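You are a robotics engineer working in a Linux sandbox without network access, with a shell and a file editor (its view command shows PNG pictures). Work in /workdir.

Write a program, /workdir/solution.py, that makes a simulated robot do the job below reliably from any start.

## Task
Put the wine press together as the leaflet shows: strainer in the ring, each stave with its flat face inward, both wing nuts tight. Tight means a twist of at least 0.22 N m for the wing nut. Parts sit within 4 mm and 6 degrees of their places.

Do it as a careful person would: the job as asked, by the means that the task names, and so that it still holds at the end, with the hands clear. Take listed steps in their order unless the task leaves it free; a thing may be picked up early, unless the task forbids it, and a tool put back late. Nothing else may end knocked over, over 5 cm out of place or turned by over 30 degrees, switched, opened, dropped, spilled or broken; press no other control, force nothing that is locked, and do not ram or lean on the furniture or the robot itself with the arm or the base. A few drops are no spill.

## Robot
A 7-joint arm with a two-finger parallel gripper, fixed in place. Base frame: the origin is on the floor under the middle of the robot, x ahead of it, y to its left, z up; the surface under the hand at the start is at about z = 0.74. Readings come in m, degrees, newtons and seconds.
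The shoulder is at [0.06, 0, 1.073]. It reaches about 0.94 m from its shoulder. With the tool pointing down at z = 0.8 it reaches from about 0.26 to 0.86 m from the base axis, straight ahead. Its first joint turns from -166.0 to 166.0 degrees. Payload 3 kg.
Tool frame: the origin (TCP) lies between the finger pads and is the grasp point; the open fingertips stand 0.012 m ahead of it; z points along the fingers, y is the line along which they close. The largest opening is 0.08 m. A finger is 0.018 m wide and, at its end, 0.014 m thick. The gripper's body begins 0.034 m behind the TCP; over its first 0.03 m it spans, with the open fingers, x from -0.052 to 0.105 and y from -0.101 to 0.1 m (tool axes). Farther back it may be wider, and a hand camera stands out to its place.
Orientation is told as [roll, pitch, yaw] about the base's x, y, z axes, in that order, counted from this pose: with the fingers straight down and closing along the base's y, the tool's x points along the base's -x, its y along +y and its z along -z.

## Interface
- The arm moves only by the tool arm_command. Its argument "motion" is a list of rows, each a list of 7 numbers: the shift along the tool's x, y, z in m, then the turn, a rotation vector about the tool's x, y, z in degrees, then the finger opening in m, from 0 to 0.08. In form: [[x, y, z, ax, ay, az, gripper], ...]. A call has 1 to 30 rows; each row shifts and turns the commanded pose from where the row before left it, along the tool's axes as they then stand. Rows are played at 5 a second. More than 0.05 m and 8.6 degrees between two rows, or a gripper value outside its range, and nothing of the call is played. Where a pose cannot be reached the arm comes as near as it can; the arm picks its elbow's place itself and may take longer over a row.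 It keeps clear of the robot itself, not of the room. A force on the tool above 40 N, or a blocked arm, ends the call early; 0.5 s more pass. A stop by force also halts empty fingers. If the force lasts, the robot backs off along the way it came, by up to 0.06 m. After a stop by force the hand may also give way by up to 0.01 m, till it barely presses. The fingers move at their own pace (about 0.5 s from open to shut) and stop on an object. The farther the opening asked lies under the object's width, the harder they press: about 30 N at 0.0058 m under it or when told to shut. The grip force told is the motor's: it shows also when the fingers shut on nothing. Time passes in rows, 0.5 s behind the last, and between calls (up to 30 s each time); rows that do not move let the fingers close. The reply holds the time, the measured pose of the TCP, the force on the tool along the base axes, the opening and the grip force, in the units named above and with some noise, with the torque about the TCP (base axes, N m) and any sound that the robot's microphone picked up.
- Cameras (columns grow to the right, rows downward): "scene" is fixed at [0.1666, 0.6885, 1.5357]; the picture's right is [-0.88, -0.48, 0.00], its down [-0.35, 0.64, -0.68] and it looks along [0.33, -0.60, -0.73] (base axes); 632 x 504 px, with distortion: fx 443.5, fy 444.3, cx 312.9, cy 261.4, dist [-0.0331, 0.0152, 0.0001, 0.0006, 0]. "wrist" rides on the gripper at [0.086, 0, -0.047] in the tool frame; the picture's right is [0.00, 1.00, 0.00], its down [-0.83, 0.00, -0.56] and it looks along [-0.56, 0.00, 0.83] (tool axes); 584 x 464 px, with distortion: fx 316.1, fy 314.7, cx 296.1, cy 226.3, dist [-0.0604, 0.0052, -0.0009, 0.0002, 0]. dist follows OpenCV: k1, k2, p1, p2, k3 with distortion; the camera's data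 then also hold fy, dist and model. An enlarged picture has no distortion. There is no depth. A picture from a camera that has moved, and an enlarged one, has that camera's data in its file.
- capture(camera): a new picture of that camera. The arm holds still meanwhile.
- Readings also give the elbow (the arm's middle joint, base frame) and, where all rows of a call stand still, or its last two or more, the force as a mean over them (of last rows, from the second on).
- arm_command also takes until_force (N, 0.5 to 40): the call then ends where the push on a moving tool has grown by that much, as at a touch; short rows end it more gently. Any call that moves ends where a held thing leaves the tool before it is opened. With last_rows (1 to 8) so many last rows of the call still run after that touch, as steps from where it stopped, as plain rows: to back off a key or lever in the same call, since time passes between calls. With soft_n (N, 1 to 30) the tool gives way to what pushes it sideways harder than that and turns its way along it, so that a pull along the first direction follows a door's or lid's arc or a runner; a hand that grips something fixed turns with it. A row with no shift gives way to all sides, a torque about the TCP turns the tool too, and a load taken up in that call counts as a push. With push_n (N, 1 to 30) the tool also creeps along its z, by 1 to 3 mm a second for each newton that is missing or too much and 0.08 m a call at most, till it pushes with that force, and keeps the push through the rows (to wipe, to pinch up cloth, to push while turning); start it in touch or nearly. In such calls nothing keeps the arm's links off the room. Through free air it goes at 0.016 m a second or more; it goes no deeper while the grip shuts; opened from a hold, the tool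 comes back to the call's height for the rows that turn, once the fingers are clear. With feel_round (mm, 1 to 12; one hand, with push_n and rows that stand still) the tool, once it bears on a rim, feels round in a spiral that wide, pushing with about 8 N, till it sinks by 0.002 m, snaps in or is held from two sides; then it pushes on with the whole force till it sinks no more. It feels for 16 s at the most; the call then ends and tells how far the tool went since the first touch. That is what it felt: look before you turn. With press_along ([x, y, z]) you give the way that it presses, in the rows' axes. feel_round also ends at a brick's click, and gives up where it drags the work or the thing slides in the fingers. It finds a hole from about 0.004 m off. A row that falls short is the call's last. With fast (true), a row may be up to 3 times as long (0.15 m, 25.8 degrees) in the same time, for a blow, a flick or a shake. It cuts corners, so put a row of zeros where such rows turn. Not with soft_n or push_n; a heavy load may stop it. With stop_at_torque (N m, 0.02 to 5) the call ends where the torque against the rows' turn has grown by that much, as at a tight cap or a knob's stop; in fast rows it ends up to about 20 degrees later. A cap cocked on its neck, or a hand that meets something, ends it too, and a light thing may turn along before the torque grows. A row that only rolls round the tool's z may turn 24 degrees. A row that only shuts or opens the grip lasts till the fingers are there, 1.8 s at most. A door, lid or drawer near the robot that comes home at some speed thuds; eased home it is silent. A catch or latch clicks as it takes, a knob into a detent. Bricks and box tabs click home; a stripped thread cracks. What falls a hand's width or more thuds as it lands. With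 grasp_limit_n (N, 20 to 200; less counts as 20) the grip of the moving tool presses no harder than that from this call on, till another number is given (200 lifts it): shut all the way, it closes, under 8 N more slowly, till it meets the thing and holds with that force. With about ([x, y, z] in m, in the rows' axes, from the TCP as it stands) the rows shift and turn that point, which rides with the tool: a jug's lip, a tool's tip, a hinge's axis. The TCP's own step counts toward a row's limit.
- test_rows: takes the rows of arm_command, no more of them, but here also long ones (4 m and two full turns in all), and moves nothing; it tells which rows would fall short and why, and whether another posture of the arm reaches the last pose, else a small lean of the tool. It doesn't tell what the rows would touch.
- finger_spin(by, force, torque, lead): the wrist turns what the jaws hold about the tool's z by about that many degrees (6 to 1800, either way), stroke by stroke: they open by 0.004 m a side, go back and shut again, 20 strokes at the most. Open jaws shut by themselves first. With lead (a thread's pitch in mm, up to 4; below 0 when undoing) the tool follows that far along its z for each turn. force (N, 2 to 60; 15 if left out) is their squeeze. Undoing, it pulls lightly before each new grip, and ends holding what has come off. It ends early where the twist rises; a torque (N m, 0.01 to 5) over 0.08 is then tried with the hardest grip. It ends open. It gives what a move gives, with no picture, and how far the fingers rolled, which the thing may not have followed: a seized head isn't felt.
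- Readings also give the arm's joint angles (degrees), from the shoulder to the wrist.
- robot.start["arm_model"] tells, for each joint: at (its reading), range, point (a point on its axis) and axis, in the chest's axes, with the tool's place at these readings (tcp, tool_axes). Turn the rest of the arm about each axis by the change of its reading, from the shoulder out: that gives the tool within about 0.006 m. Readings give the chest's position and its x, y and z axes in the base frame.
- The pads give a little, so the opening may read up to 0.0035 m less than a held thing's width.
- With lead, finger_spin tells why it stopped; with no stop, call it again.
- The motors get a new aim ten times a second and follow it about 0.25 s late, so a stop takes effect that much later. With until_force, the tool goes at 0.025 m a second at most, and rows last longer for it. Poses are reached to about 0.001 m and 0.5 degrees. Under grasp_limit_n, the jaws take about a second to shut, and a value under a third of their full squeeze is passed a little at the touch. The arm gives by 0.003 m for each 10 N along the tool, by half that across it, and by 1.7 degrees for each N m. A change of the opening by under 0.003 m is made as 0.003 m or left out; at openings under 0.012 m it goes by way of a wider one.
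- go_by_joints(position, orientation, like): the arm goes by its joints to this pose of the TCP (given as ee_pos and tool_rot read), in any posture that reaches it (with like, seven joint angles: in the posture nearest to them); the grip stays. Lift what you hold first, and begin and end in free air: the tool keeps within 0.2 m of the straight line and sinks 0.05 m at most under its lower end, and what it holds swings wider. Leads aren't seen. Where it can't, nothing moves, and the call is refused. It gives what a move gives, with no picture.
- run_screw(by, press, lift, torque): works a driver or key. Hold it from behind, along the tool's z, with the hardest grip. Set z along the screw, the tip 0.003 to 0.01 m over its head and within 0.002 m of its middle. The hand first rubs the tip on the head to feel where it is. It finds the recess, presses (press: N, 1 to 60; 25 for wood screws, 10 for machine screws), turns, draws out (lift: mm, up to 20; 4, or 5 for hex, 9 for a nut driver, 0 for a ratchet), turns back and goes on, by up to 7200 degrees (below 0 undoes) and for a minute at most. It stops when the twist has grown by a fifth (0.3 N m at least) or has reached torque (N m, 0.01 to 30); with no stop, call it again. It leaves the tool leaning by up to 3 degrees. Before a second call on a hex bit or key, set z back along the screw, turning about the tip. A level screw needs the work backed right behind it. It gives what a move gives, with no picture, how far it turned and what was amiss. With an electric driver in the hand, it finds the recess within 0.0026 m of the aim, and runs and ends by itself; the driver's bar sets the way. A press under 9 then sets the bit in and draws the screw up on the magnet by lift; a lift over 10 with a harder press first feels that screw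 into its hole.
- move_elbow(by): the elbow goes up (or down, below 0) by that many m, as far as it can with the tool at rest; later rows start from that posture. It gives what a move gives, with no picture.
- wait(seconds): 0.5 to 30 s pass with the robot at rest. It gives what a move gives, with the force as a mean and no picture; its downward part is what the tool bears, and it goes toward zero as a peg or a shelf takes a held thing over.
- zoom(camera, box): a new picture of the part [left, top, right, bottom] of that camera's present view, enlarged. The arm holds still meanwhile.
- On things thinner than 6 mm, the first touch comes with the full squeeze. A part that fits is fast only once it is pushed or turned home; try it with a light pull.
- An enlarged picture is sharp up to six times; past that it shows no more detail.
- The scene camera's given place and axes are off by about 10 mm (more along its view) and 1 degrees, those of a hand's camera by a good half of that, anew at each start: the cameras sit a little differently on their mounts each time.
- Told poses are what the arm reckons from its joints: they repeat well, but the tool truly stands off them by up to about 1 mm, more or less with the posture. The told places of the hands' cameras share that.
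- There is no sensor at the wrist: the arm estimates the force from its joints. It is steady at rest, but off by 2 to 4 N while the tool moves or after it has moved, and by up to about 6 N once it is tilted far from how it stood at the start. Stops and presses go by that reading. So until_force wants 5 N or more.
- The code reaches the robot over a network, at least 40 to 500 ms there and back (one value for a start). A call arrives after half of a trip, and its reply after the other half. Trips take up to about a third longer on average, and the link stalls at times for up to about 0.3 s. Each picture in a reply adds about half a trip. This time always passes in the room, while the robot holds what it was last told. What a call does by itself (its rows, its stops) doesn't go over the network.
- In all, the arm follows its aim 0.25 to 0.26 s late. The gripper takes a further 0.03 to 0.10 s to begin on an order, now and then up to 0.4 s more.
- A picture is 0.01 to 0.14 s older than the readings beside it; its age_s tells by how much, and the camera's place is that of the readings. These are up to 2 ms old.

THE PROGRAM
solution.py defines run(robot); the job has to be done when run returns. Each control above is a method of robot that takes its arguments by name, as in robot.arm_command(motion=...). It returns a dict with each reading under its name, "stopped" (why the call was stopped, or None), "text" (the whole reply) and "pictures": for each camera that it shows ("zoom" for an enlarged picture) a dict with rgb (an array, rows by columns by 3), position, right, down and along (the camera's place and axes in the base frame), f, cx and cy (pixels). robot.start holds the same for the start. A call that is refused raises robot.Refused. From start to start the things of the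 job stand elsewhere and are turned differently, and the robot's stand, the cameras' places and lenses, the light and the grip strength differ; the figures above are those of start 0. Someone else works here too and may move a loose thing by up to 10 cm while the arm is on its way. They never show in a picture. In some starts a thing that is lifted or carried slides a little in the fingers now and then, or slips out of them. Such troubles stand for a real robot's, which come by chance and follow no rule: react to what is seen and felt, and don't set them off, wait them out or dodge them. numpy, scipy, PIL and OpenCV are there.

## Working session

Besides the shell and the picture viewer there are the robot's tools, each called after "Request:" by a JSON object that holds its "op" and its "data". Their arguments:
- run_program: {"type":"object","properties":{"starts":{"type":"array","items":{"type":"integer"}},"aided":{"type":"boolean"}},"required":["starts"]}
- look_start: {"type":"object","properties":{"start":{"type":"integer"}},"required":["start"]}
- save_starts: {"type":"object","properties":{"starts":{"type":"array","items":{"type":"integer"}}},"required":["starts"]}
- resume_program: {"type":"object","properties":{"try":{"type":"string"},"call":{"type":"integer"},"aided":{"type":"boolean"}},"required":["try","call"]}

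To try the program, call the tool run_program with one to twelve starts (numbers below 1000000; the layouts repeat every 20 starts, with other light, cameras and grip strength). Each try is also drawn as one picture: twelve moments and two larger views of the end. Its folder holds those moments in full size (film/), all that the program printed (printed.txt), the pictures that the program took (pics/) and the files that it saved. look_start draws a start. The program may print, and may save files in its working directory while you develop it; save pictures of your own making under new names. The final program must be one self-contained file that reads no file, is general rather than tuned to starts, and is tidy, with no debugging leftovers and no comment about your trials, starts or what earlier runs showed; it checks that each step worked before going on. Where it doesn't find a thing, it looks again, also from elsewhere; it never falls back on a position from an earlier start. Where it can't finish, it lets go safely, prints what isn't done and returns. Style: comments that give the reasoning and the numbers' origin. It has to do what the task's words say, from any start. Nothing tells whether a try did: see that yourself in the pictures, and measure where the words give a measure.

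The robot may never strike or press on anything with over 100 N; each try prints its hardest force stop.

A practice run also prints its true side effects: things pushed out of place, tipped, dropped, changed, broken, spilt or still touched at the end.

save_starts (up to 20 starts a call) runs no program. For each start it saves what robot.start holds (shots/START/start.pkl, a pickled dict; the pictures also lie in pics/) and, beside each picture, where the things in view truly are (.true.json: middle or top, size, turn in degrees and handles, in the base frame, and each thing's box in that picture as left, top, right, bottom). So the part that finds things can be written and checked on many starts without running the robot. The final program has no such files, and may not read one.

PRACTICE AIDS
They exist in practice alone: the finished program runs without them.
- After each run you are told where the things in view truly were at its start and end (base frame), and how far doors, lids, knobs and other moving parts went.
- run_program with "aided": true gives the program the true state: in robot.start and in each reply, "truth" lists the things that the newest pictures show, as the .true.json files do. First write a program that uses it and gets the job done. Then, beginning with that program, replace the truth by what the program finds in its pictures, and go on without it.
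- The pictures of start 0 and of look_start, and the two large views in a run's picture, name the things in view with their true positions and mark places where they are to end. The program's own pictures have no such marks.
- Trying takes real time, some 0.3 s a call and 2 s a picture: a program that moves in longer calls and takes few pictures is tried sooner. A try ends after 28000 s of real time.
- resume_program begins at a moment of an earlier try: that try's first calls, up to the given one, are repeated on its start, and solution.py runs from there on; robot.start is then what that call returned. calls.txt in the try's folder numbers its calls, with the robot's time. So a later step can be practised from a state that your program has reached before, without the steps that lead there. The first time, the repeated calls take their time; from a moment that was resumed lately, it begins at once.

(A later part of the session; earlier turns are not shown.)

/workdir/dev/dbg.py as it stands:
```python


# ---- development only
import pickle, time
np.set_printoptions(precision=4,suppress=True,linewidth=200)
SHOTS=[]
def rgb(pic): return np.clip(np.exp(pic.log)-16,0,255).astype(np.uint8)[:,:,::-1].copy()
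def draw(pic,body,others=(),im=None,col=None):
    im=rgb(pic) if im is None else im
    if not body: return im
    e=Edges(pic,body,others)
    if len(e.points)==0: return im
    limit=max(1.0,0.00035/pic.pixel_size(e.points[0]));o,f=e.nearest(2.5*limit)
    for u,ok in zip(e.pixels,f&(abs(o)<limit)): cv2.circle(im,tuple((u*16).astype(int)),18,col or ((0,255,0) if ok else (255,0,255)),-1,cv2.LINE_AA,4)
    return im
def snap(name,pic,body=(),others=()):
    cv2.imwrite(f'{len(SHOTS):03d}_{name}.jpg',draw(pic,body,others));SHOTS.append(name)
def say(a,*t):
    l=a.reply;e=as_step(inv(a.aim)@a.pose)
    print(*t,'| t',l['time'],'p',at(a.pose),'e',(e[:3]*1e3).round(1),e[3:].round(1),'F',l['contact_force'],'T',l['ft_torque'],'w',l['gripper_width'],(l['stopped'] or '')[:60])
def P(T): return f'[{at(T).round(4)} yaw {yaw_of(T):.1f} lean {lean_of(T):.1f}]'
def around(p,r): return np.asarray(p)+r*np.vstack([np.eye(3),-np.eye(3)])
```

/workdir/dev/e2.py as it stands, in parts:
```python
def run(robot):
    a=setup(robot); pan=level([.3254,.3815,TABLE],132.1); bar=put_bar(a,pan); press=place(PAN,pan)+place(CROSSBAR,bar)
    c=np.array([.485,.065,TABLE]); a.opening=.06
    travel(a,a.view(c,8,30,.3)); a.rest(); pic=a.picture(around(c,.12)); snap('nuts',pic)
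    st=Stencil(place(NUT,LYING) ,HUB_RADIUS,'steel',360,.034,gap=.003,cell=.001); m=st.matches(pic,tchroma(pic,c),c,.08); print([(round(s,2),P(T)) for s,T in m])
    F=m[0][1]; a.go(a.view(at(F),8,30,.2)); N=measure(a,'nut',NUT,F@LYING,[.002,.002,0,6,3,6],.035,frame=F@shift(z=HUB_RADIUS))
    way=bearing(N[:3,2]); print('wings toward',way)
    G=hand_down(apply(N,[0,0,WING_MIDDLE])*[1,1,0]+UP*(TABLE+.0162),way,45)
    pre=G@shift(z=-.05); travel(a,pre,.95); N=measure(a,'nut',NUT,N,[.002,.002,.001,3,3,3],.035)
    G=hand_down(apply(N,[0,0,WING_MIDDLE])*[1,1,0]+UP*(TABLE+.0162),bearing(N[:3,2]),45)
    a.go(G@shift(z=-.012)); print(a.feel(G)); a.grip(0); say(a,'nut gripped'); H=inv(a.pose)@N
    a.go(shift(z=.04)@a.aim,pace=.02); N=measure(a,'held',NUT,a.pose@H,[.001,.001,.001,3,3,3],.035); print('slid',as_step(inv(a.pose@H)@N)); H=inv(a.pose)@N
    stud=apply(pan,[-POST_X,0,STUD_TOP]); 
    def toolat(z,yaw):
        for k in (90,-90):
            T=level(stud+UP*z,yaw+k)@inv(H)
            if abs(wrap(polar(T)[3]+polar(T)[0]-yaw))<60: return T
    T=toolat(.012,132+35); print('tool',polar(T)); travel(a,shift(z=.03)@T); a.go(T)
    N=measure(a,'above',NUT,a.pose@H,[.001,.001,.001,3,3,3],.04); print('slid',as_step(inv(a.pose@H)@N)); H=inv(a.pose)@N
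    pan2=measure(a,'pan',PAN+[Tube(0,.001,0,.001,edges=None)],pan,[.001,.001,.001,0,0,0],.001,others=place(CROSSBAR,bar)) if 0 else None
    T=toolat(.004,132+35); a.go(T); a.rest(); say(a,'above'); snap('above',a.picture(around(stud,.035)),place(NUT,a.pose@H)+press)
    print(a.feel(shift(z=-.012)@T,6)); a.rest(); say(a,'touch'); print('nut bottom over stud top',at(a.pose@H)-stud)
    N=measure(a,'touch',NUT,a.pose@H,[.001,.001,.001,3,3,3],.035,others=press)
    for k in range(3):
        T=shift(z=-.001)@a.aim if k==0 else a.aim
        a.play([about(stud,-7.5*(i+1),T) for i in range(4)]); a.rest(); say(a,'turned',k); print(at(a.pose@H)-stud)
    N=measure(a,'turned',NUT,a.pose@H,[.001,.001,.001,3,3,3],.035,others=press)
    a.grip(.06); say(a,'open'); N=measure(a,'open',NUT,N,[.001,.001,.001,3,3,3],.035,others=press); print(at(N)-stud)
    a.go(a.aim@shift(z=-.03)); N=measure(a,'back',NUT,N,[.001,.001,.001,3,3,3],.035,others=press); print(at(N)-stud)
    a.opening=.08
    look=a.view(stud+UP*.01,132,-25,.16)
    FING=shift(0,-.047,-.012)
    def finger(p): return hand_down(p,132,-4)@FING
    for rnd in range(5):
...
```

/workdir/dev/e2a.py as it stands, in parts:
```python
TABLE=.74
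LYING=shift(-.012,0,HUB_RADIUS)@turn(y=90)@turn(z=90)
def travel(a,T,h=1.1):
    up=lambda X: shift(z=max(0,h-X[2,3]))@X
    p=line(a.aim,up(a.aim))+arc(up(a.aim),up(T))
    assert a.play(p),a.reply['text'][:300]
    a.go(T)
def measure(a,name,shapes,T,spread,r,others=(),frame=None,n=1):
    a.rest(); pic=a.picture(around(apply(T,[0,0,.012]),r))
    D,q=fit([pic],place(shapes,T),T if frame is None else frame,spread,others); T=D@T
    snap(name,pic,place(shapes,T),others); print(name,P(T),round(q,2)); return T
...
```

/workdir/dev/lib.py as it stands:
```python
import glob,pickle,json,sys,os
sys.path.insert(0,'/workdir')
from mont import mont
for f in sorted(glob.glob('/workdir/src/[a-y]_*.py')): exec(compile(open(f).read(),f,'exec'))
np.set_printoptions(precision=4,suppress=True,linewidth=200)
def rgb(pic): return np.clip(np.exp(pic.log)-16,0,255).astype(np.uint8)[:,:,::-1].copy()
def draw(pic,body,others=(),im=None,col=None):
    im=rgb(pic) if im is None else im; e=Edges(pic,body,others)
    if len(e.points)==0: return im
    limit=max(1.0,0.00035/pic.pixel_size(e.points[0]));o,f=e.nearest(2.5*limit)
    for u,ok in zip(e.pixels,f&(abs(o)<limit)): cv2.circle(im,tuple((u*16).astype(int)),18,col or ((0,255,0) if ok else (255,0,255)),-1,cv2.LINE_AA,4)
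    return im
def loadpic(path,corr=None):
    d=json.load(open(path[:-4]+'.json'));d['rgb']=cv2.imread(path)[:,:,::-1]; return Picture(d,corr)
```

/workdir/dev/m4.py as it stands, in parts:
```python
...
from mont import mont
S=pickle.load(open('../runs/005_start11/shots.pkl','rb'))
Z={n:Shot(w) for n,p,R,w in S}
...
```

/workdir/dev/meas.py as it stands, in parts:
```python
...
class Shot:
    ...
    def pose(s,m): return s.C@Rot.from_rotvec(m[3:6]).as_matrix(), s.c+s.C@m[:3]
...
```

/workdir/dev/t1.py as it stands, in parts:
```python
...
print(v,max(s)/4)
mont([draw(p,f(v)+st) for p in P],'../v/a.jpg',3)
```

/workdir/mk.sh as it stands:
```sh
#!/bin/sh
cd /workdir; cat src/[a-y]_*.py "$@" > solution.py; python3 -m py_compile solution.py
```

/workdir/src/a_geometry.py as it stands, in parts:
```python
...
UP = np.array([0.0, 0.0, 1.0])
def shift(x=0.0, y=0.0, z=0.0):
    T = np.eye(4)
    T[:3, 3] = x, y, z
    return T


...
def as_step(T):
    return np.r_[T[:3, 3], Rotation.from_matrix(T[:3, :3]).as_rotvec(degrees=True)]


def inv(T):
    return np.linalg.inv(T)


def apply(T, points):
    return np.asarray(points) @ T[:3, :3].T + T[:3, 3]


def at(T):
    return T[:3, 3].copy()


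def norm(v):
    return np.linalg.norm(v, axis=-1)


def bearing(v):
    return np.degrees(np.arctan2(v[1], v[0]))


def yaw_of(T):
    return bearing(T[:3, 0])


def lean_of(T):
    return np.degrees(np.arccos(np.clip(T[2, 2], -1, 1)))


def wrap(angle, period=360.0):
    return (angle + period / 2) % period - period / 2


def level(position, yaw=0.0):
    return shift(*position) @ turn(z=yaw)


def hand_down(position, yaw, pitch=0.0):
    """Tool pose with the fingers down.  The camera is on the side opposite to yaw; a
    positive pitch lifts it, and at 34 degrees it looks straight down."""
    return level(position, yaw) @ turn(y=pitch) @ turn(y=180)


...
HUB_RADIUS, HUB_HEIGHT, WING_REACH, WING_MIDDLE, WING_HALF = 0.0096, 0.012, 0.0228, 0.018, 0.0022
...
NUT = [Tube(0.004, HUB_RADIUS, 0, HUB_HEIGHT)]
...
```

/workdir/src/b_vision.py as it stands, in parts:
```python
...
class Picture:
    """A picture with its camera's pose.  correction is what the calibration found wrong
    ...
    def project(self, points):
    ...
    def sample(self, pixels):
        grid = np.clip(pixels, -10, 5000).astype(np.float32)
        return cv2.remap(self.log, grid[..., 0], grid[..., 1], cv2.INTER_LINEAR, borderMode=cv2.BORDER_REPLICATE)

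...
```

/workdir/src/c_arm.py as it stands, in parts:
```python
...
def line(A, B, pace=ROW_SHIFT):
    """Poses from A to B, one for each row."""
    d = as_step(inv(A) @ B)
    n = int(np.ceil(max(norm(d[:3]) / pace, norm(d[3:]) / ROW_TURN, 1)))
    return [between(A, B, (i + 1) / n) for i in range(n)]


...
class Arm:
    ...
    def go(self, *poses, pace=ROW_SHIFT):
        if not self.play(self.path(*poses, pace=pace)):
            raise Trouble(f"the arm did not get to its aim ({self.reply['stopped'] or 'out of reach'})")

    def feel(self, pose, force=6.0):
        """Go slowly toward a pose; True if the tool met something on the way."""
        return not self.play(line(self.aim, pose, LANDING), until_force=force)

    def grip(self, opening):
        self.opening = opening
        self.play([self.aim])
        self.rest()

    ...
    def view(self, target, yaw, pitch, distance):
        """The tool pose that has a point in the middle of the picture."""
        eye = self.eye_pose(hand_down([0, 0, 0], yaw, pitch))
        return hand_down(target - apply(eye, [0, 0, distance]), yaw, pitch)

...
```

View /workdir/v/a.jpg

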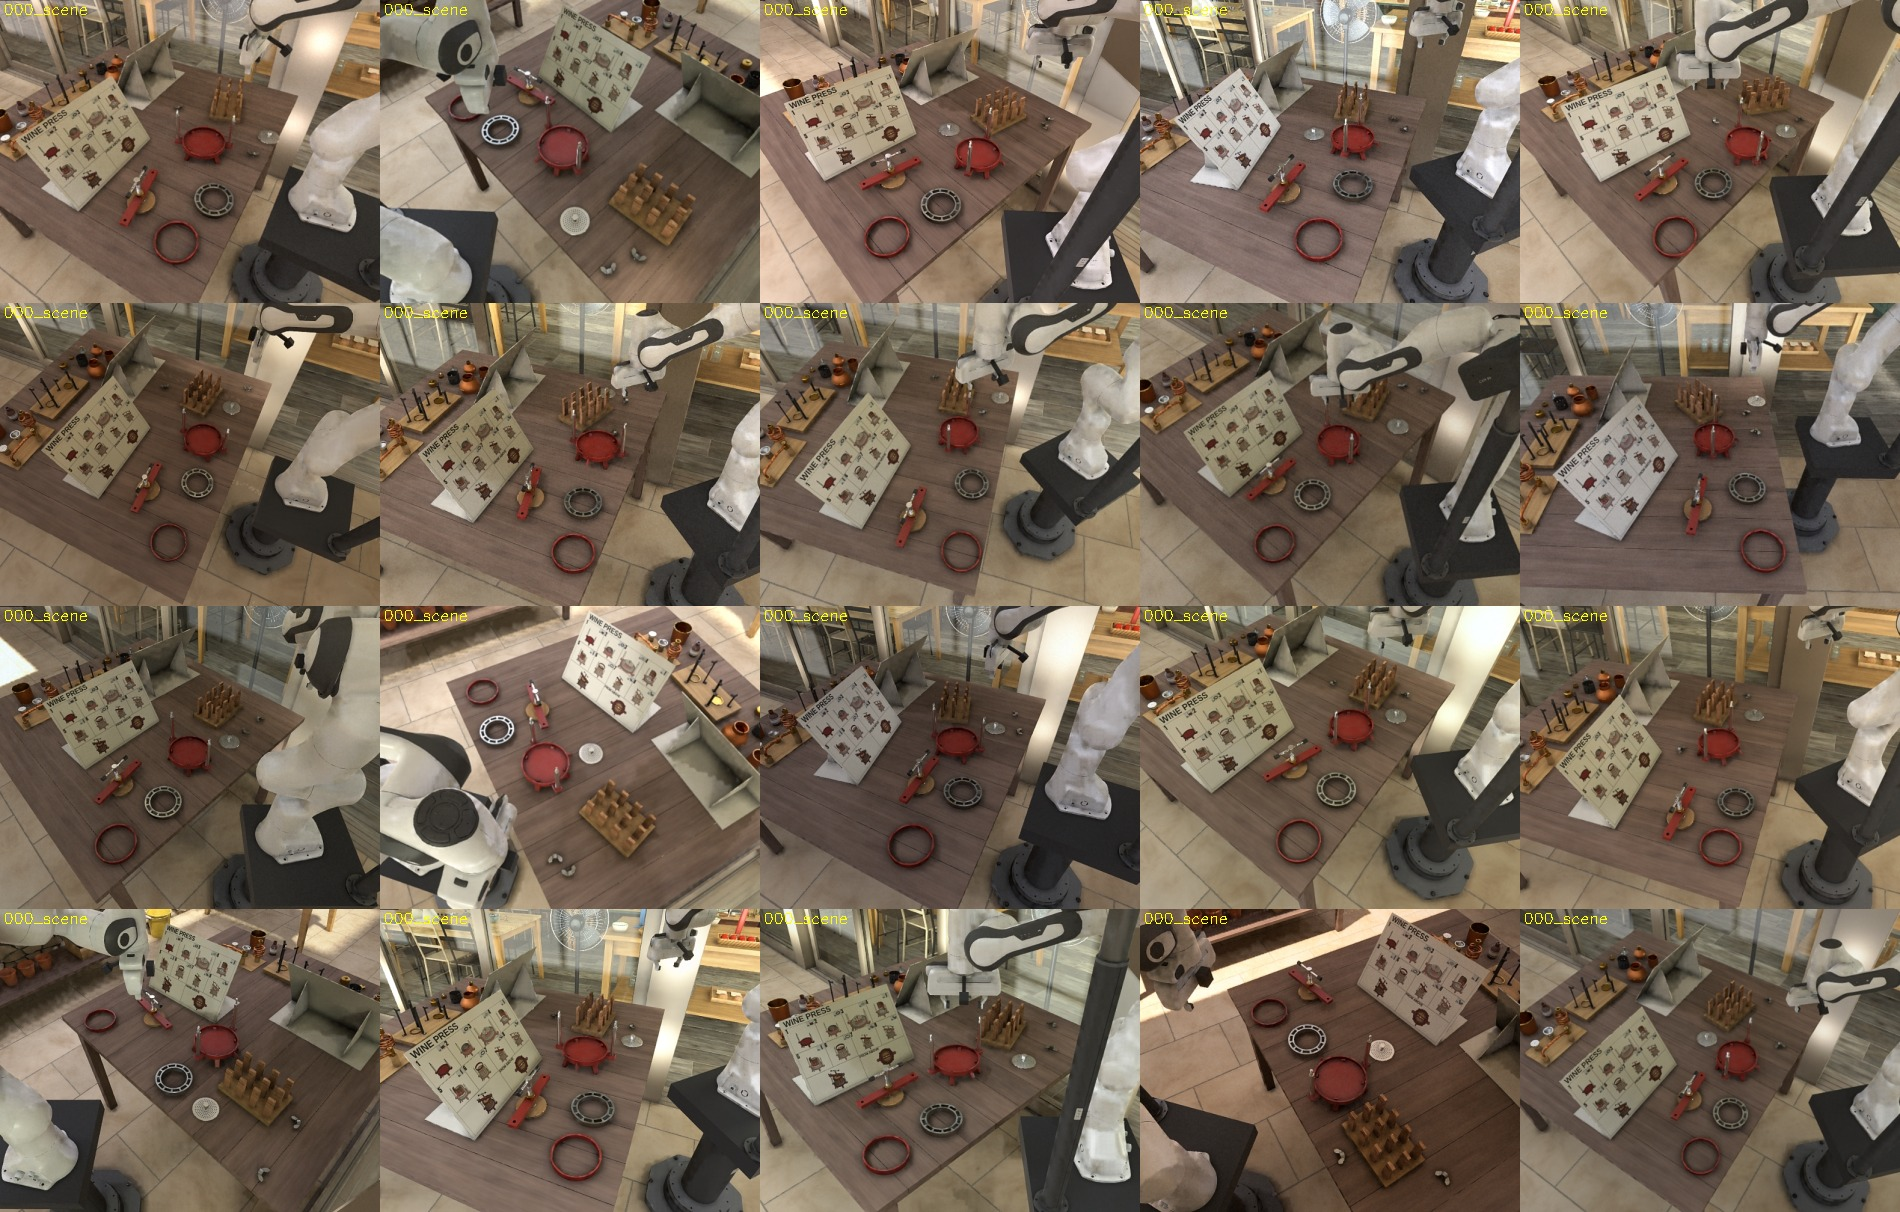

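```bash
cd /workdir; cat mont.py; python3 - <<'E'
s=open('dev/e2.py').read()
i=s.index("    F=m[0][1]; a.go"); j=s.index("    a.go(shift(z=.04)@a.aim,pace=.02)")
s=s[:i]+'''    F=min(m[:2],key=lambda x:norm(at(x[1])-[.457,.079,TABLE]))[1]; a.go(a.view(at(F),8,30,.2)); N=measure(a,'nut',NUT,F@LYING,[.002,.002,0,6,3,6],.035,frame=F@shift(z=HUB_RADIUS))
    way=bearing(N[:3,2]); print('wings toward',way)
    GG=lambda N: hand_down(apply(N,[0,0,WING_MIDDLE])*[1,1,0]+UP*(TABLE+.0155),bearing(N[:3,2])+180,-10)
    travel(a,GG(N)@shift(z=-.05),.95); N=measure(a,'nut',NUT,N,[.002,.002,.001,3,3,3],.035); G=GG(N)
    a.go(G@shift(z=-.012)); print(a.feel(G)); a.grip(0); say(a,'nut gripped'); H=inv(a.pose)@N
    a.go(shift(z=.04)@a.aim,pace=.02); N=measure(a,'held',NUT,a.pose@H,[.001,.001,.001,3,3,3],.035); print('slid',as_step(inv(a.pose@H)@N)); H=inv(a.pose)@N
    T=hand_down([.42,.17,TABLE+.027],-70,48); print('tilt',lean_of(T@H)); travel(a,shift(z=.03)@T,.9); print(a.feel(T)); say(a,'down'); N=measure(a,'down',NUT,a.pose@H,[.001,.001,.001,3,3,3],.035)
    a.grip(.06); a.go(a.aim@shift(z=-.05))
    N=measure(a,'stood',NUT,level([*(at(N)[:2]),TABLE],yaw_of(N)),[.005,.005,0,0,0,10],.04)
    def GG(N):
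        y=min((yaw_of(N)+k for k in(90,-90)),key=lambda y:abs(wrap(y-110))); return hand_down(apply(N,[0,0,WING_MIDDLE+.003]),y,-18)
    travel(a,GG(N)@shift(z=-.05),.95); N=measure(a,'nut',NUT,N,[.002,.002,0,0,0,3],.035); G=GG(N)
    a.go(G@shift(z=-.012)); print(a.feel(G)); a.grip(0); say(a,'nut gripped'); H=inv(a.pose)@N
'''+s[j:]
s=s.replace("132+35","132+20").replace("-7.5*(i+1),T) for i in range(4)","-5*(i+1),T) for i in range(3)")
s=s.replace("y,-18)","y,-24)").replace("WING_MIDDLE+.003","WING_MIDDLE+.006")
open('dev/e2.py','w').write(s)
E
./mk.sh dev/dbg.py dev/e2a.py dev/e2.py
```

```text
import sys,cv2,numpy as np
def mont(files,out,cols=2,size=None,label=False):
    ims=[cv2.imread(f) if isinstance(f,str) else f for f in files]
    if size is None: size=(ims[0].shape[1],ims[0].shape[0])
    ims=[cv2.resize(i,size,interpolation=cv2.INTER_AREA if i.shape[1]>size[0] else cv2.INTER_CUBIC) for i in ims]
    if label:
        for i,f in zip(ims,files):
            if isinstance(f,str): cv2.putText(i,f.split('/')[-1][:-4],(3,14),0,.5,(0,255,255),1)
    while len(ims)%cols: ims.append(ims[0]*0)
    cv2.imwrite(out,np.vstack([np.hstack(ims[i:i+cols]) for i in range(0,len(ims),cols)]),[1,92])
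if __name__=='__main__':
    out=sys.argv[1]; cols=int(sys.argv[2]); w=int(sys.argv[3]); fs=sys.argv[4:]
    h,w0=cv2.imread(fs[0]).shape[:2]
    mont(fs,out,cols,(w,int(h*w/w0)) if w else None,True)
```

Request:
{"op": "run_program", "data": {"starts": [11], "aided": true}}

```text
start 11: the program ran to its end; ended at 168 s after 133 calls; force stops 0; side effects: none; picture: runs/011_start11/film.png
truly, at the start (base frame, m): press pan middle [0.335, 0.39, 0.838], turned 132.0 degrees; stave ring middle [0.084, 0.487, 0.75], turned -53.0 degrees; round strainer middle [0.472, 0.5, 0.756], turned -40.0 degrees; oak stave middle [0.523, 0.258, 0.798], turned -119.0 degrees; oak stave middle [0.572, 0.231, 0.798], turned -119.0 degrees; oak stave middle [0.621, 0.204, 0.798], turned -119.0 degrees; oak stave middle [0.67, 0.177, 0.798], turned -119.0 degrees; oak stave middle [0.548, 0.303, 0.798], turned -119.0 degrees; oak stave middle [0.597, 0.276, 0.798], turned -119.0 degrees; oak stave middle [0.646, 0.249, 0.798], turned -119.0 degrees; oak stave middle [0.695, 0.223, 0.798], turned -119.0 degrees; oak stave middle [0.573, 0.349, 0.798], turned -119.0 degrees; oak stave middle [0.622, 0.322, 0.798], turned -119.0 degrees; oak stave middle [0.671, 0.295, 0.798], turned -119.0 degrees; oak stave middle [0.72, 0.268, 0.798], turned -119.0 degrees; basket hoop middle [-0.059, 0.661, 0.749], turned -144.0 degrees
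truly, at the end (base frame, m): press pan middle [0.335, 0.39, 0.838], turned 133.0 degrees; stave ring middle [0.084, 0.487, 0.75], turned -53.0 degrees; round strainer middle [0.472, 0.5, 0.756], turned -40.0 degrees; oak stave middle [0.523, 0.258, 0.798], turned -119.0 degrees; oak stave middle [0.572, 0.231, 0.798], turned -119.0 degrees; oak stave middle [0.621, 0.204, 0.798], turned -119.0 degrees; oak stave middle [0.67, 0.177, 0.798], turned -119.0 degrees; oak stave middle [0.548, 0.303, 0.798], turned -119.0 degrees; oak stave middle [0.597, 0.276, 0.798], turned -119.0 degrees; oak stave middle [0.646, 0.249, 0.798], turned -119.0 degrees; oak stave middle [0.695, 0.223, 0.798], turned -119.0 degrees; oak stave middle [0.573, 0.349, 0.798], turned -119.0 degrees; oak stave middle [0.622, 0.322, 0.798], turned -119.0 degrees; oak stave middle [0.671, 0.295, 0.798], turned -119.0 degrees; oak stave middle [0.72, 0.268, 0.798], turned -119.0 degrees; basket hoop middle [-0.059, 0.661, 0.749], turned -144.0 degrees
06] e [-0.4  0.8 -0.6] [-0.2 -0.1  0.4] F [-3.2, -2.2, 1.0] T [0.21, -0.46, -0.05] w 0.0799 
cranked False | t 132.8 p [0.4216 0.347  0.9597] e [-1.2 -0.5  0.1] [-0.   0.  -0.1] F [-0.3, -1.0, -1.4] T [0.05, -0.27, 0.05] w 0.0799 
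time: 132.8
ee_pos: [0.4225, 0.3476, 0.9596]
tool_rot: [0.3, -4.1, 131.8]
contact_force: [-0.3, -1.0, -1.4]
mean force: [-0.3, -0.81, -1.59]
ft_torque: [0.05, -0.27, 0.05]
gripper_width: 0.0799
finger
finger at [-0.0092  0.0119  0.012 ] 127.55747919570992
look [[0.3953 0.3058 0.9324] yaw 59.4 lean 0.8] 0.87
height [ 0.0001  0.0015 -0.0036] 59.39232084279896
False
crank start | t 140.8 p [0.4184 0.3431 0.9598] e [-0.7 -0.4 -0.3] [ 0.1  0.2 -0.1] F [-0.8, -1.1, 0.4] T [0.1, -0.28, -0.02] w 0.0799 
cranked False | t 143.6 p [0.4368 0.3488 0.96  ] e [-0.1 -0.8 -0.1] [ 0.4  0.2 -0.1] F [-0.9, -0.1, -0.6] T [-0.06, -0.19, -0.14] w 0.0799 
time: 143.6
ee_pos: [0.4377, 0.3494, 0.9599]
tool_rot: [-0.3, -3.7, 131.9]
contact_force: [-0.9, -0.1, -0.6]
mean force: [-0.28, -0.43, -0.28]
ft_torque: [-0.06, -0.19, -0.14]
gripper_width: 0.0799
fi
finger at [0.0062 0.0137 0.0118] 65.61985045583992
look [[0.3955 0.3057 0.9323] yaw 3.9 lean 0.4] 0.89
height [ 0.0004  0.0014 -0.0037] 3.929288002358709
False
crank start | t 151.6 p [0.4301 0.3498 0.959 ] e [-0.2 -0.8  0.3] [ 0.4  0.1 -0.3] F [0.7, -0.3, 1.6] T [0.04, 0.05, 0.07] w 0.0799 
cranked False | t 153.9 p [0.4376 0.3471 0.9584] e [-0.1 -0.1 -0.1] [ 0.1 -0.  -0.1] F [-0.2, -1.3, 0.0] T [0.08, -0.06, -0.13] w 0.0799 
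time: 153.9
ee_pos: [0.4385, 0.3477, 0.9583]
tool_rot: [-0.2, -4.0, 132.2]
contact_force: [-0.2, -1.3, 0.0]
mean force: [-0.14, -1.32, 0.06]
ft_torque: [0.08, -0.06, -0.13]
gripper_width: 0.0799
finge
finger at [0.0071 0.0119 0.0103] 59.00720420266505
look [[0.3956 0.3055 0.9325] yaw -5.3 lean 0.9] 0.84
height [ 0.0005  0.0012 -0.0035] -5.253150862908817
False
crank start | t 161.9 p [0.4316 0.3491 0.9607] e [-0.3  0.2 -1.2] [ 0.2 -0.1 -0.1] F [-2.3, -1.3, 1.5] T [0.03, -0.27, -0.02] w 0.0799 
cranked False | t 164.3 p [0.4386 0.3455 0.959 ] e [-0.3  0.  -0.2] [ 0.1 -0.  -0.1] F [-1.3, -0.8, 0.9] T [-0.07, -0.3, -0.02] w 0.0799 
time: 164.3
ee_pos: [0.4395, 0.3461, 0.9589]
tool_rot: [-0.1, -4.3, 131.9]
contact_force: [-1.3, -0.8, 0.9]
mean force: [-1.28, -0.8, 0.99]
ft_torque: [-0.07, -0.3, -0.02]
gripper_width: 0.0799
finger
finger at [0.0079 0.0105 0.011 ] 52.93996865011827
look [[0.3956 0.3057 0.9323] yaw -19.4 lean 0.6] 0.84
height [ 0.0005  0.0014 -0.0037] -19.424487432928835
```

```bash
cd /workdir; R=runs/011_start11; grep -v -E '^(time:|ee_pos|tool_rot|contact_force|mean force|ft_torque|gripper_width|fi$|finge$|finger$)' $R/printed.txt | cut -c1-210 | head -62; python3 mont.py v/a.jpg 5 380 $R/0*.jpg; ls $R | head -40
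```

```text
bar [(np.float32(0.53), '[[0.2033 0.6346 0.74  ] yaw 125.2 lean 0.0]'), (np.float32(-1.0), '[[-0.0567  0.3746  0.74  ] yaw 0.0 lean 0.0]'), (np.float32(-1.0), '[[-0.0567  0.3746  0.74  ] yaw 0.0 lean 0.0]')]
bar [[0.2032 0.6346 0.74  ] yaw 124.8 lean 0.0] 0.9
bar gripped | t 15.4 p [0.2038 0.6341 0.858 ] e [ 0.7 -0.2  0. ] [-0.1  0.2  0.2] F [-1.1, -2.5, -0.1] T [0.03, -0.42, -0.11] w 0.02 
bar down | t 25.7 p [0.3251 0.381  0.9983] e [-0.  0.  0.] [-0. -0.  0.] F [-0.2, -0.8, -4.1] T [0.01, -0.18, 0.06] w 0.02 stopped in row 13: the force on the tool changed by as much 
[(np.float32(0.94), '[[0.457 0.079 0.74 ] yaw -66.8 lean 0.0]'), (np.float32(0.94), '[[0.512 0.052 0.74 ] yaw 126.4 lean 0.0]'), (np.float32(0.26), '[[0.534 0.078 0.74 ] yaw -51.6 lean 0.0]')]
nut [[0.4526 0.0903 0.7497] yaw 22.7 lean 90.6] 0.96
wings toward -67.27355991438414
nut [[0.4516 0.0913 0.749 ] yaw 23.1 lean 90.9] 0.78
False
nut gripped | t 50.5 p [0.4611 0.0756 0.7551] e [ 0.2 -2.6  0.4] [ 0.1 -0.  -0.3] F [-0.1, -1.4, 1.1] T [0.19, -0.21, -0.12] w 0.0452 
held [[0.4529 0.0932 0.7895] yaw 23.9 lean 90.5] 0.73
slid [ 0.0018  0.001  -0.001  -0.3988  0.8446  0.9722]
tilt 32.54881265033169
False
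down | t 63.1 p [0.4219 0.1714 0.7672] e [0.6 2.3 0.4] [-0.2  0.1 -0.3] F [-1.0, 0.2, 0.6] T [-0.1, -0.18, -0.14] w 0.0452 
down [[0.4243 0.1665 0.7487] yaw -159.7 lean 32.6] 0.69
stood [[0.4256 0.1616 0.74  ] yaw -157.2 lean 0.0] 0.35
nut [[0.4304 0.1599 0.74  ] yaw -156.7 lean 0.0] 0.82
False
nut gripped | t 82.6 p [0.4327 0.1608 0.7643] e [-0.1 -2.4 -0.3] [ 0.1 -0.2 -0.5] F [-2.0, -0.1, 1.1] T [0.05, -0.24, -0.13] w 0.0454 
held [[0.4328 0.1612 0.7804] yaw -156.8 lean 1.0] 0.86
slid [-0.0025 -0.0002  0.0005 -0.4696  0.8645 -0.105 ]
tool [ 37.612    0.499    0.9718 114.7483  21.3003  10.4924]
above [[0.3961 0.3049 0.948 ] yaw -117.6 lean 0.5] 0.81
slid [ 0.0003  0.0002 -0.0003  0.3537 -0.0634  0.2356]
above | t 93.8 p [0.3965 0.3052 0.9642] e [ 0.7 -0.8 -0.4] [ 0.1  0.4 -0.4] F [-1.2, 1.2, 2.1] T [-0.18, -0.2, 0.13] w 0.0454 
True
touch | t 96.4 p [0.3962 0.3049 0.9584] e [-0.  -0.1  0. ] [-0. -0.  0.] F [-1.5, -3.0, 3.5] T [-0.16, -0.28, -0.03] w 0.0452 
nut bottom over stud top [ 0.001   0.     -0.0017]
touch [[0.3952 0.3049 0.9338] yaw -112.5 lean 0.1] 0.87
turned 0 | t 99.8 p [0.3963 0.3048 0.9584] e [-0.6 -0.2 -0.8] [-0.   0.  -0.1] F [-0.9, -0.9, 4.8] T [-0.02, -0.26, -0.12] w 0.0452 
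[ 0.001  -0.     -0.0017]
turned 1 | t 102.0 p [0.3963 0.3048 0.9583] e [-0.8 -0.3 -0.6] [-0.  -0.1 -0. ] F [-1.9, -0.4, 4.4] T [0.04, -0.31, -0.08] w 0.0452 
[ 0.0008  0.0001 -0.0018]
turned 2 | t 104.2 p [0.3962 0.3048 0.9583] e [-1.1 -0.3 -0.5] [ 0.1 -0.2 -0. ] F [0.0, 0.7, 4.3] T [-0.03, -0.23, -0.03] w 0.0452 
[ 0.0007  0.0002 -0.0018]
turned [[0.3955 0.3062 0.9333] yaw -159.6 lean 1.1] 0.82
open | t 107.4 p [0.396  0.3048 0.9574] e [-0.8 -0.1  0.4] [ 0.1 -0.2 -0. ] F [-0.6, 0.4, 1.9] T [-0.01, -0.32, -0.08] w 0.0601 
open [[0.3956 0.3058 0.9334] yaw -157.2 lean 0.2] 0.91
[ 0.0005  0.0015 -0.0026]
back [[0.3956 0.3056 0.9334] yaw -155.8 lean 0.3] 0.81
[ 0.0005  0.0013 -0.0026]
look [[0.3953 0.3054 0.933 ] yaw -153.4 lean 0.9] 0.84
height [ 0.0001  0.0011 -0.003 ] -153.4011994593065
False
crank start | t 119.0 p [0.4369 0.3231 0.959 ] e [-0.3 -0.3  1. ] [-0.  -0.2 -0.2] F [-1.6, -2.5, 2.4] T [0.19, -0.33, -0.03] w 0.0799 
cranked False | t 121.4 p [0.4253 0.3213 0.9593] e [-0.4  1.2 -0.2] [-0.   0.1 -0. ] F [-1.1, -0.5, 0.2] T [0.04, -0.24, -0.04] w 0.0799 
finger at [-0.0052 -0.014   0.0113] -110.55483006873409
look [[0.3953 0.3056 0.933 ] yaw 175.9 lean 1.1] 0.85
height [ 0.0001  0.0013 -0.003 ] 175.8935837319671
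False
crank start | t 129.4 p [0.4288 0.3209 0.9606] e [-0.4  0.8 -0.6] [-0.2 -0.1  0.4] F [-3.2, -2.2, 1.0] T [0.21, -0.46, -0.05] w 0.0799 
cranked False | t 132.8 p [0.4216 0.347  0.9597] e [-1.2 -0.5  0.1] [-0.   0.  -0.1] F [-0.3, -1.0, -1.4] T [0.05, -0.27, 0.05] w 0.0799 
finger at [-0.0092  0.0119  0.012 ] 127.55747919570992
look [[0.3953 0.3058 0.9324] yaw 59.4 lean 0.8] 0.87
height [ 0.0001  0.0015 -0.0036] 59.39232084279896
False
crank start | t 140.8 p [0.4184 0.3431 0.9598] e [-0.7 -0.4 -0.3] [ 0.1  0.2 -0.1] F [-0.8, -1.1, 0.4] T [0.1, -0.28, -0.02] w 0.0799 
cranked False | t 143.6 p [0.4368 0.3488 0.96  ] e [-0.1 -0.8 -0.1] [ 0.4  0.2 -0.1] F [-0.9, -0.1, -0.6] T [-0.06, -0.19, -0.14] w 0.0799 
finger at [0.0062 0.0137 0.0118] 65.61985045583992
look [[0.3955 0.3057 0.9323] yaw 3.9 lean 0.4] 0.89
height [ 0.0004  0.0014 -0.0037] 3.929288002358709
000_bar.jpg
001_nuts.jpg
002_nut.jpg
003_nut.jpg
004_held.jpg
005_down.jpg
006_stood.jpg
007_nut.jpg
008_held.jpg
009_above.jpg
010_above.jpg
011_touch.jpg
012_turned.jpg
013_open.jpg
014_back.jpg
015_look.jpg
016_crank.jpg
017_look.jpg
018_crank.jpg
019_look.jpg
020_crank.jpg
021_look.jpg
022_crank.jpg
023_look.jpg
024_crank.jpg
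025_look.jpg
calls.txt
film
film.png
pics
printed.txt
solution.py
```

View /workdir/v/a.jpg

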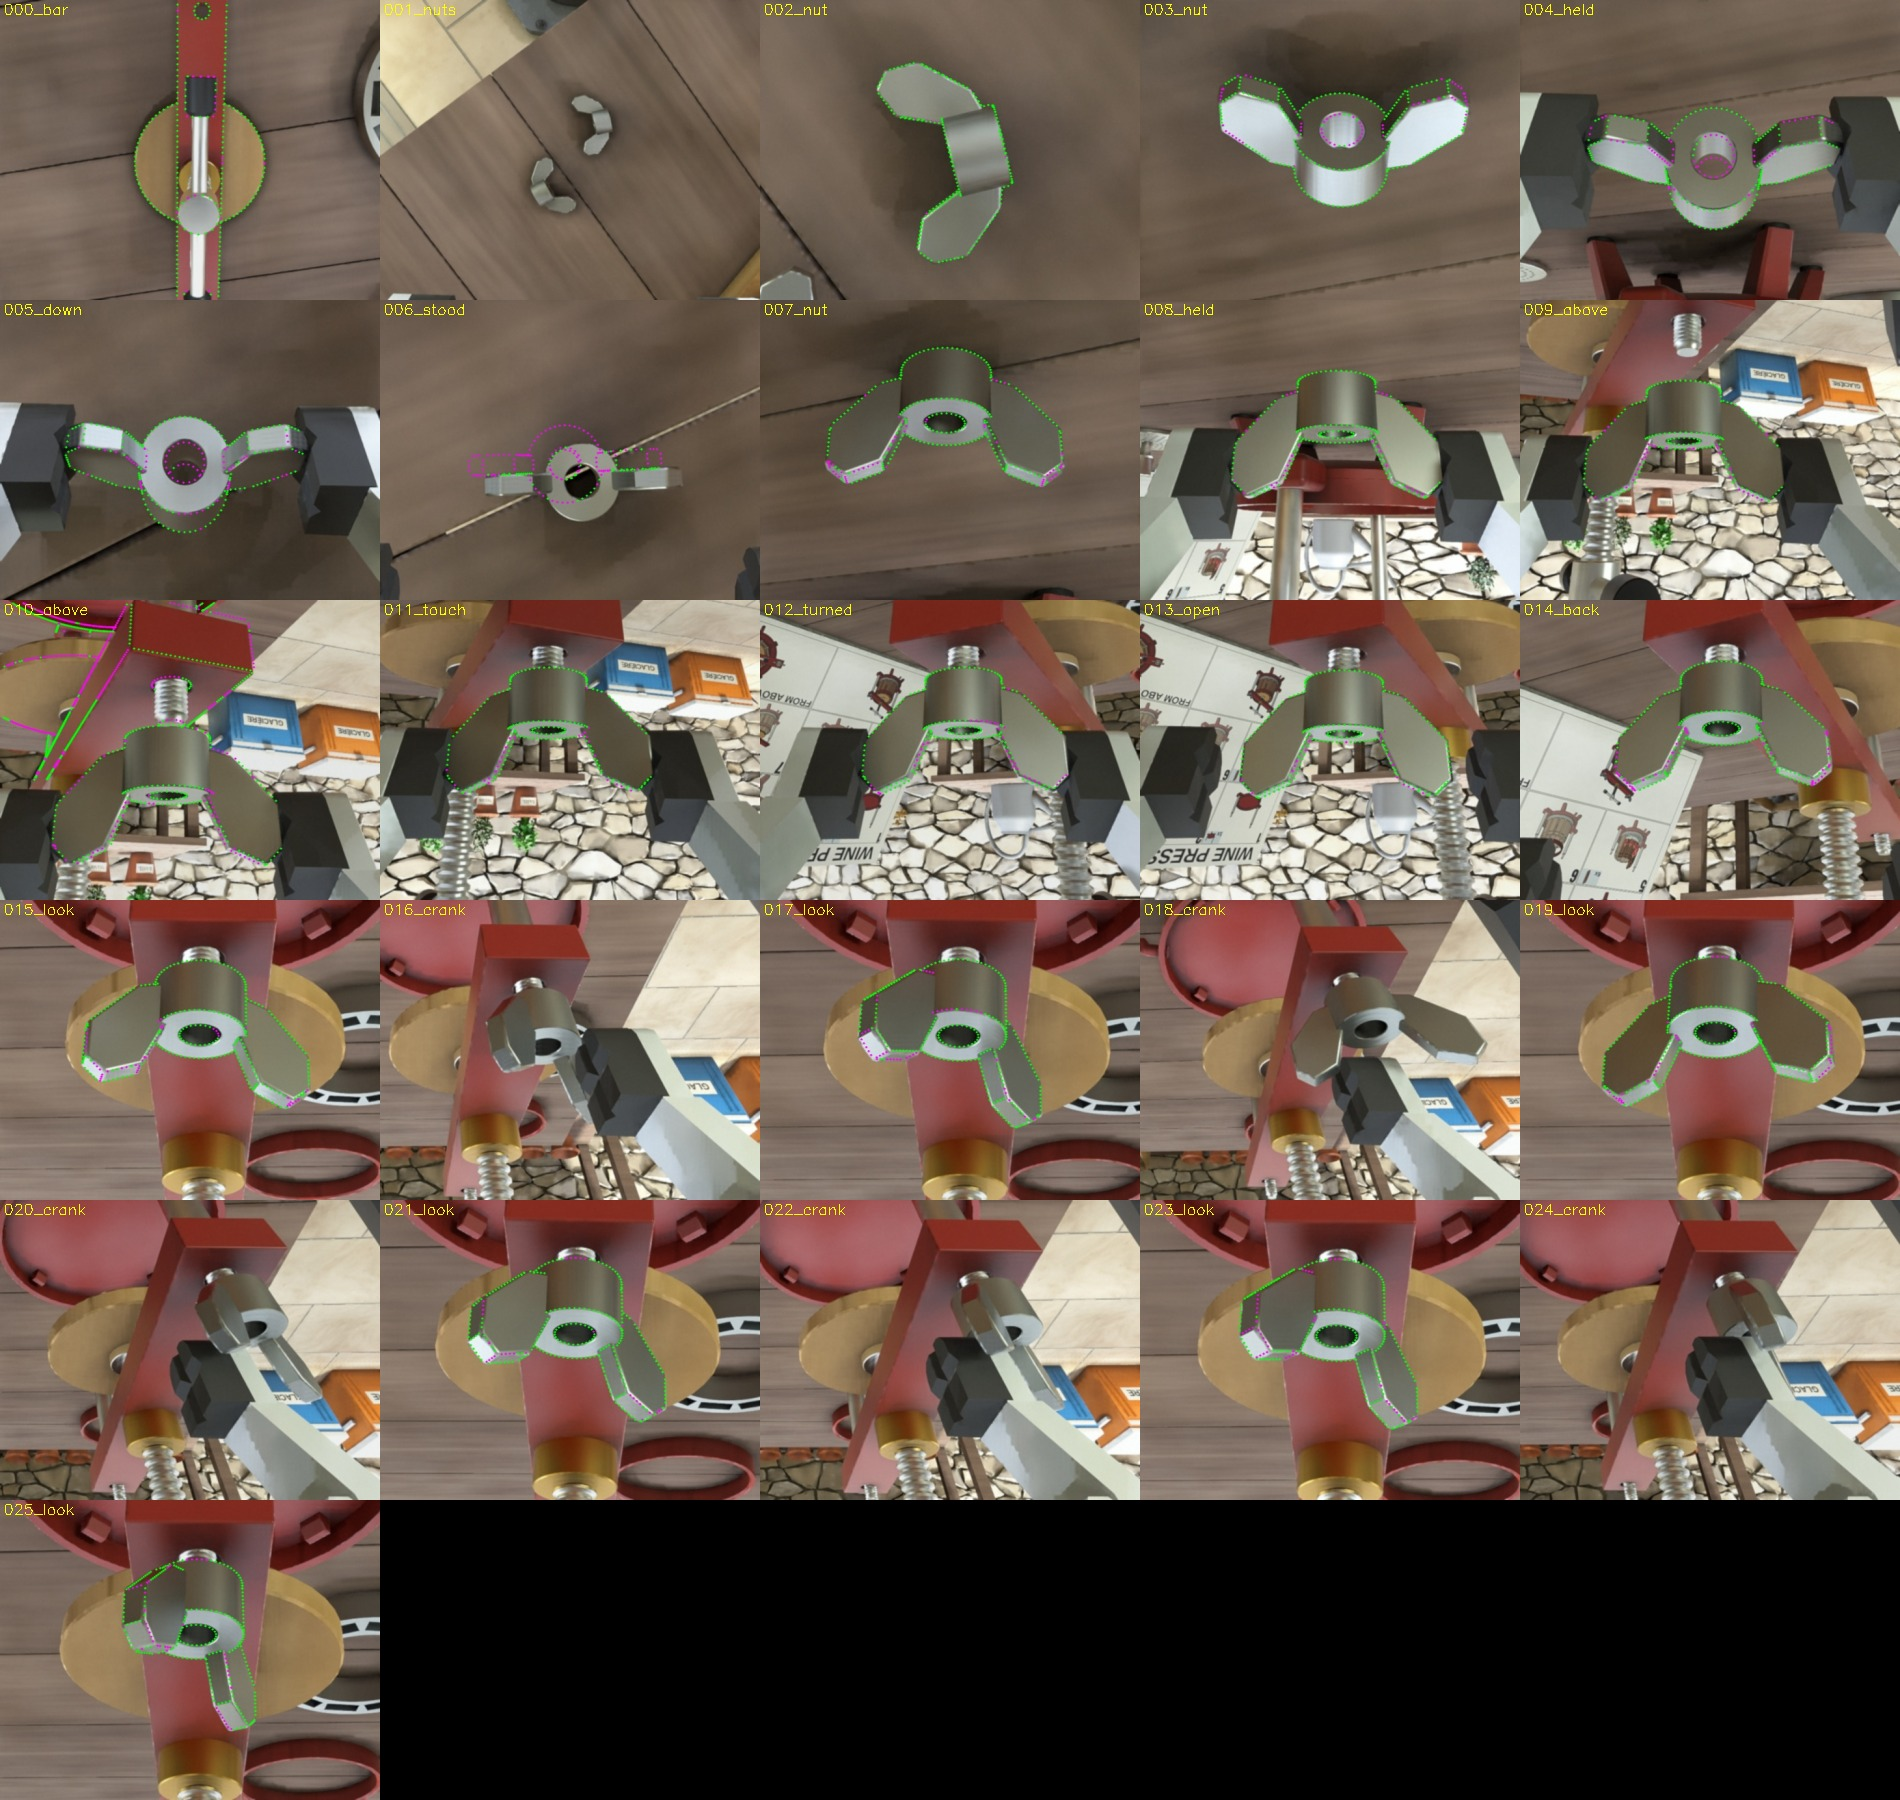

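```bash
cd /workdir; ls runs/011_start11/pics | head -8; cd dev; python3 - <<'E'
from lib import *
for r in ('011','009','008','007'):
    out=[]
    for f in sorted(glob.glob(f'../runs/{r}_start11/pics/*true.json')):
        d=json.load(open(f))
        out+=[(d['time_s'],t['yaw'],t['centre'][:2]) for t in d['things'] if 'pan' in t['name']]
    print(r,[o for i,o in enumerate(out) if i==0 or o[1:]!=out[i-1][1:]])
M=np.r_[-0.0006,-0.0011,0.0006,np.degrees([0.0061,-0.0034,-0.0096]),0]
S=pickle.load(open('../runs/005_start11/shots.pkl','rb'))
ims=[]
for n,p,R,w in S:
    if n in('fing0.04','fing0'):
        pic=Picture(w,M);T=shift(*(p+[-.0009,-.0006,.0001]));T[:3,:3]=R
        for X in (.009,):
            y,z=np.meshgrid(np.arange(-.005,.06,.0001),np.arange(.02,-.04,-.0001))
            im=np.clip(np.exp(pic.sample(pic.project(apply(T,np.stack([0*y+X,y,z],-1)))))-16,0,255)[:,:,::-1]
            im=(255*(im/255)**.7).astype(np.uint8).copy()
            for k in range(0,61,10):
                cv2.line(im,(50+10*k,0),(50+10*k,600),(0,255,255),1);cv2.line(im,(0,10*k),(650,10*k),(0,255,255),1)
                cv2.putText(im,str(k),(52+10*k,12),0,.45,(0,0,255));cv2.putText(im,str(20-k),(2,10*k+12),0,.45,(0,0,255))
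            ims.append(im)
cv2.imwrite('../v/a.jpg',np.hstack(ims))
E
```

```text
000_scene.json
000_scene.png
000_wrist.json
000_wrist.png
005_wrist.json
005_wrist.png
009_zoom.json
009_zoom.png
011 []
009 []
008 []
007 []
```

View /workdir/v/a.jpg

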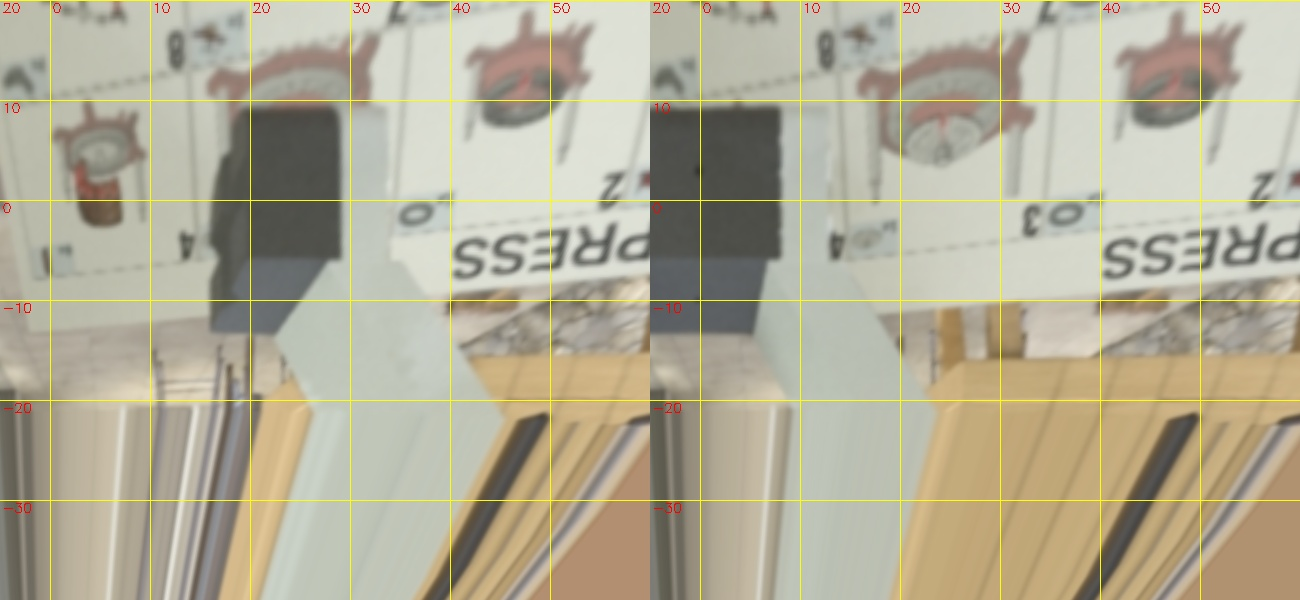

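```bash
cd /workdir; python3 mont.py v/b.jpg 2 700 runs/009_start11/pads.png runs/011_start11/020_crank.jpg; cat runs/011_start11/pics/009_zoom.json | cut -c1-600
```

```text
{"position": [0.2391, 0.5811, 1.053], "right": [-0.8179, -0.5754, 0.0014], "down": [-0.5578, 0.7935, 0.2433], "along": [-0.1411, 0.1982, -0.97], "f": 626.4, "cx": 306.8, "cy": 269.4, "age_s": 0.055}
```

```bash
cd /workdir/dev; cat > layouts.py <<'E'
from lib import *
def truth(i):
    T={}
    for c in('scene','wrist'):
        for t in json.load(open(f'/workdir/shots/{i}/pics/000_{c}.true.json'))['things']:
            L=T.setdefault(t['name'],[])
            if not any(norm(np.array(t['centre'])-o['centre'])<.005 for o in L): L.append(t)
    return T
def panpose(i):
    t=truth(i)['press pan'][0]; return level([*t['centre'][:2],.74],t['yaw'])@shift(y=.0125)
if __name__=='__main__':
  for i in range(20):
    pan=panpose(i);o=[]
    for s in(1,-1):
        p=apply(pan,[s*.104,0,0])-[.06,0,0];o.append((norm(p[:2]).round(3),round(wrap(yaw_of(pan)+90*(1-s)-bearing(p)))))
    T=truth(i);R=lambda n:[round(float(max(norm(np.array(t['centre'][:2])-[.06,0]) for t in T[n])),2)] if n in T else None
    print(i,at(pan)[:2].round(3),sorted(o,reverse=True),'stave',R('oak stave'),'str',R('round strainer'),'hoop',R('basket hoop'),'bar',R('press crossbar'),'ring',R('stave ring'))
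E
python3 layouts.py | sed 's/np.float64//g'
```

```text
0 [ 0.5   -0.038] [((0.537), 21), ((0.351), -147)] stave [0.7] str [0.34] hoop [0.49] bar None ring [0.34]
1 [0.373 0.448] [((0.594), 58), ((0.514), -102)] stave [0.73] str [0.41] hoop [0.66] bar None ring [0.54]
2 [0.386 0.302] [((0.497), -54), ((0.411), 102)] stave [0.73] str [0.67] hoop [0.59] bar None ring [0.44]
3 [0.356 0.376] [((0.495), 75), ((0.485), -80)] stave [0.72] str [0.66] hoop [0.66] bar None ring [0.48]
4 [0.307 0.295] [((0.471), -30), ((0.31), 130)] stave [0.66] str [0.37] hoop [0.59] bar None ring [0.45]
5 [ 0.493 -0.034] [((0.539), -1), ((0.331), 178)] stave [0.72] str [0.5] hoop [0.57] bar None ring [0.41]
6 [0.46  0.346] [((0.633), 3), ((0.425), -176)] stave [0.78] str [0.8] hoop [0.61] bar None ring [0.53]
7 [0.375 0.422] [((0.568), 62), ((0.504), -97)] stave [0.7] str [0.46] hoop [0.69] bar None ring [0.51]
8 [0.37 0.44] [((0.627), -29), ((0.455), 139)] stave [0.73] str [0.45] hoop [0.71] bar None ring [0.57]
9 [0.577 0.096] [((0.56), 66), ((0.512), -92)] stave [0.72] str [0.39] hoop [0.68] bar None ring [0.51]
10 [ 0.361 -0.351] [((0.567), 2), ((0.359), -177)] stave [0.78] str [0.48] hoop [0.54] bar None ring [0.42]
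11 [0.326 0.382] [((0.499), 65), ((0.453), -90)] stave [0.71] str [0.65] hoop [0.67] bar None ring [0.49]
12 [ 0.51  -0.041] [((0.556), 4), ((0.348), -173)] stave [0.77] str [0.44] hoop [0.58] bar None ring [0.37]
13 [0.313 0.437] [((0.544), 63), ((0.485), -95)] stave [0.66] str [0.4] hoop [0.71] bar None ring [0.54]
14 [0.447 0.416] [((0.602), 66), ((0.552), -93)] stave [0.8] str [0.56] hoop [0.64] bar None ring [0.51]
15 [0.583 0.454] [((0.796), 4), ((0.589), -174)] stave [0.77] str [0.5] hoop [0.63] bar None ring [0.47]
16 [0.409 0.436] [((0.663), -4), ((0.455), 175)] stave [0.72] str [0.43] hoop [0.65] bar None ring [0.54]
17 [0.405 0.43 ] [((0.588), 65), ((0.534), -94)] stave [0.74] str [0.44] hoop [0.63] bar None ring [0.48]
18 [0.383 0.419] [((0.633), -2), ((0.425), 177)] stave [0.64] str [0.74] hoop [0.66] bar None ring [0.59]
19 [0.378 0.484] [((0.602), 72), ((0.575), -87)] stave [0.82] str [0.75] hoop [0.72] bar None ring [0.58]
```

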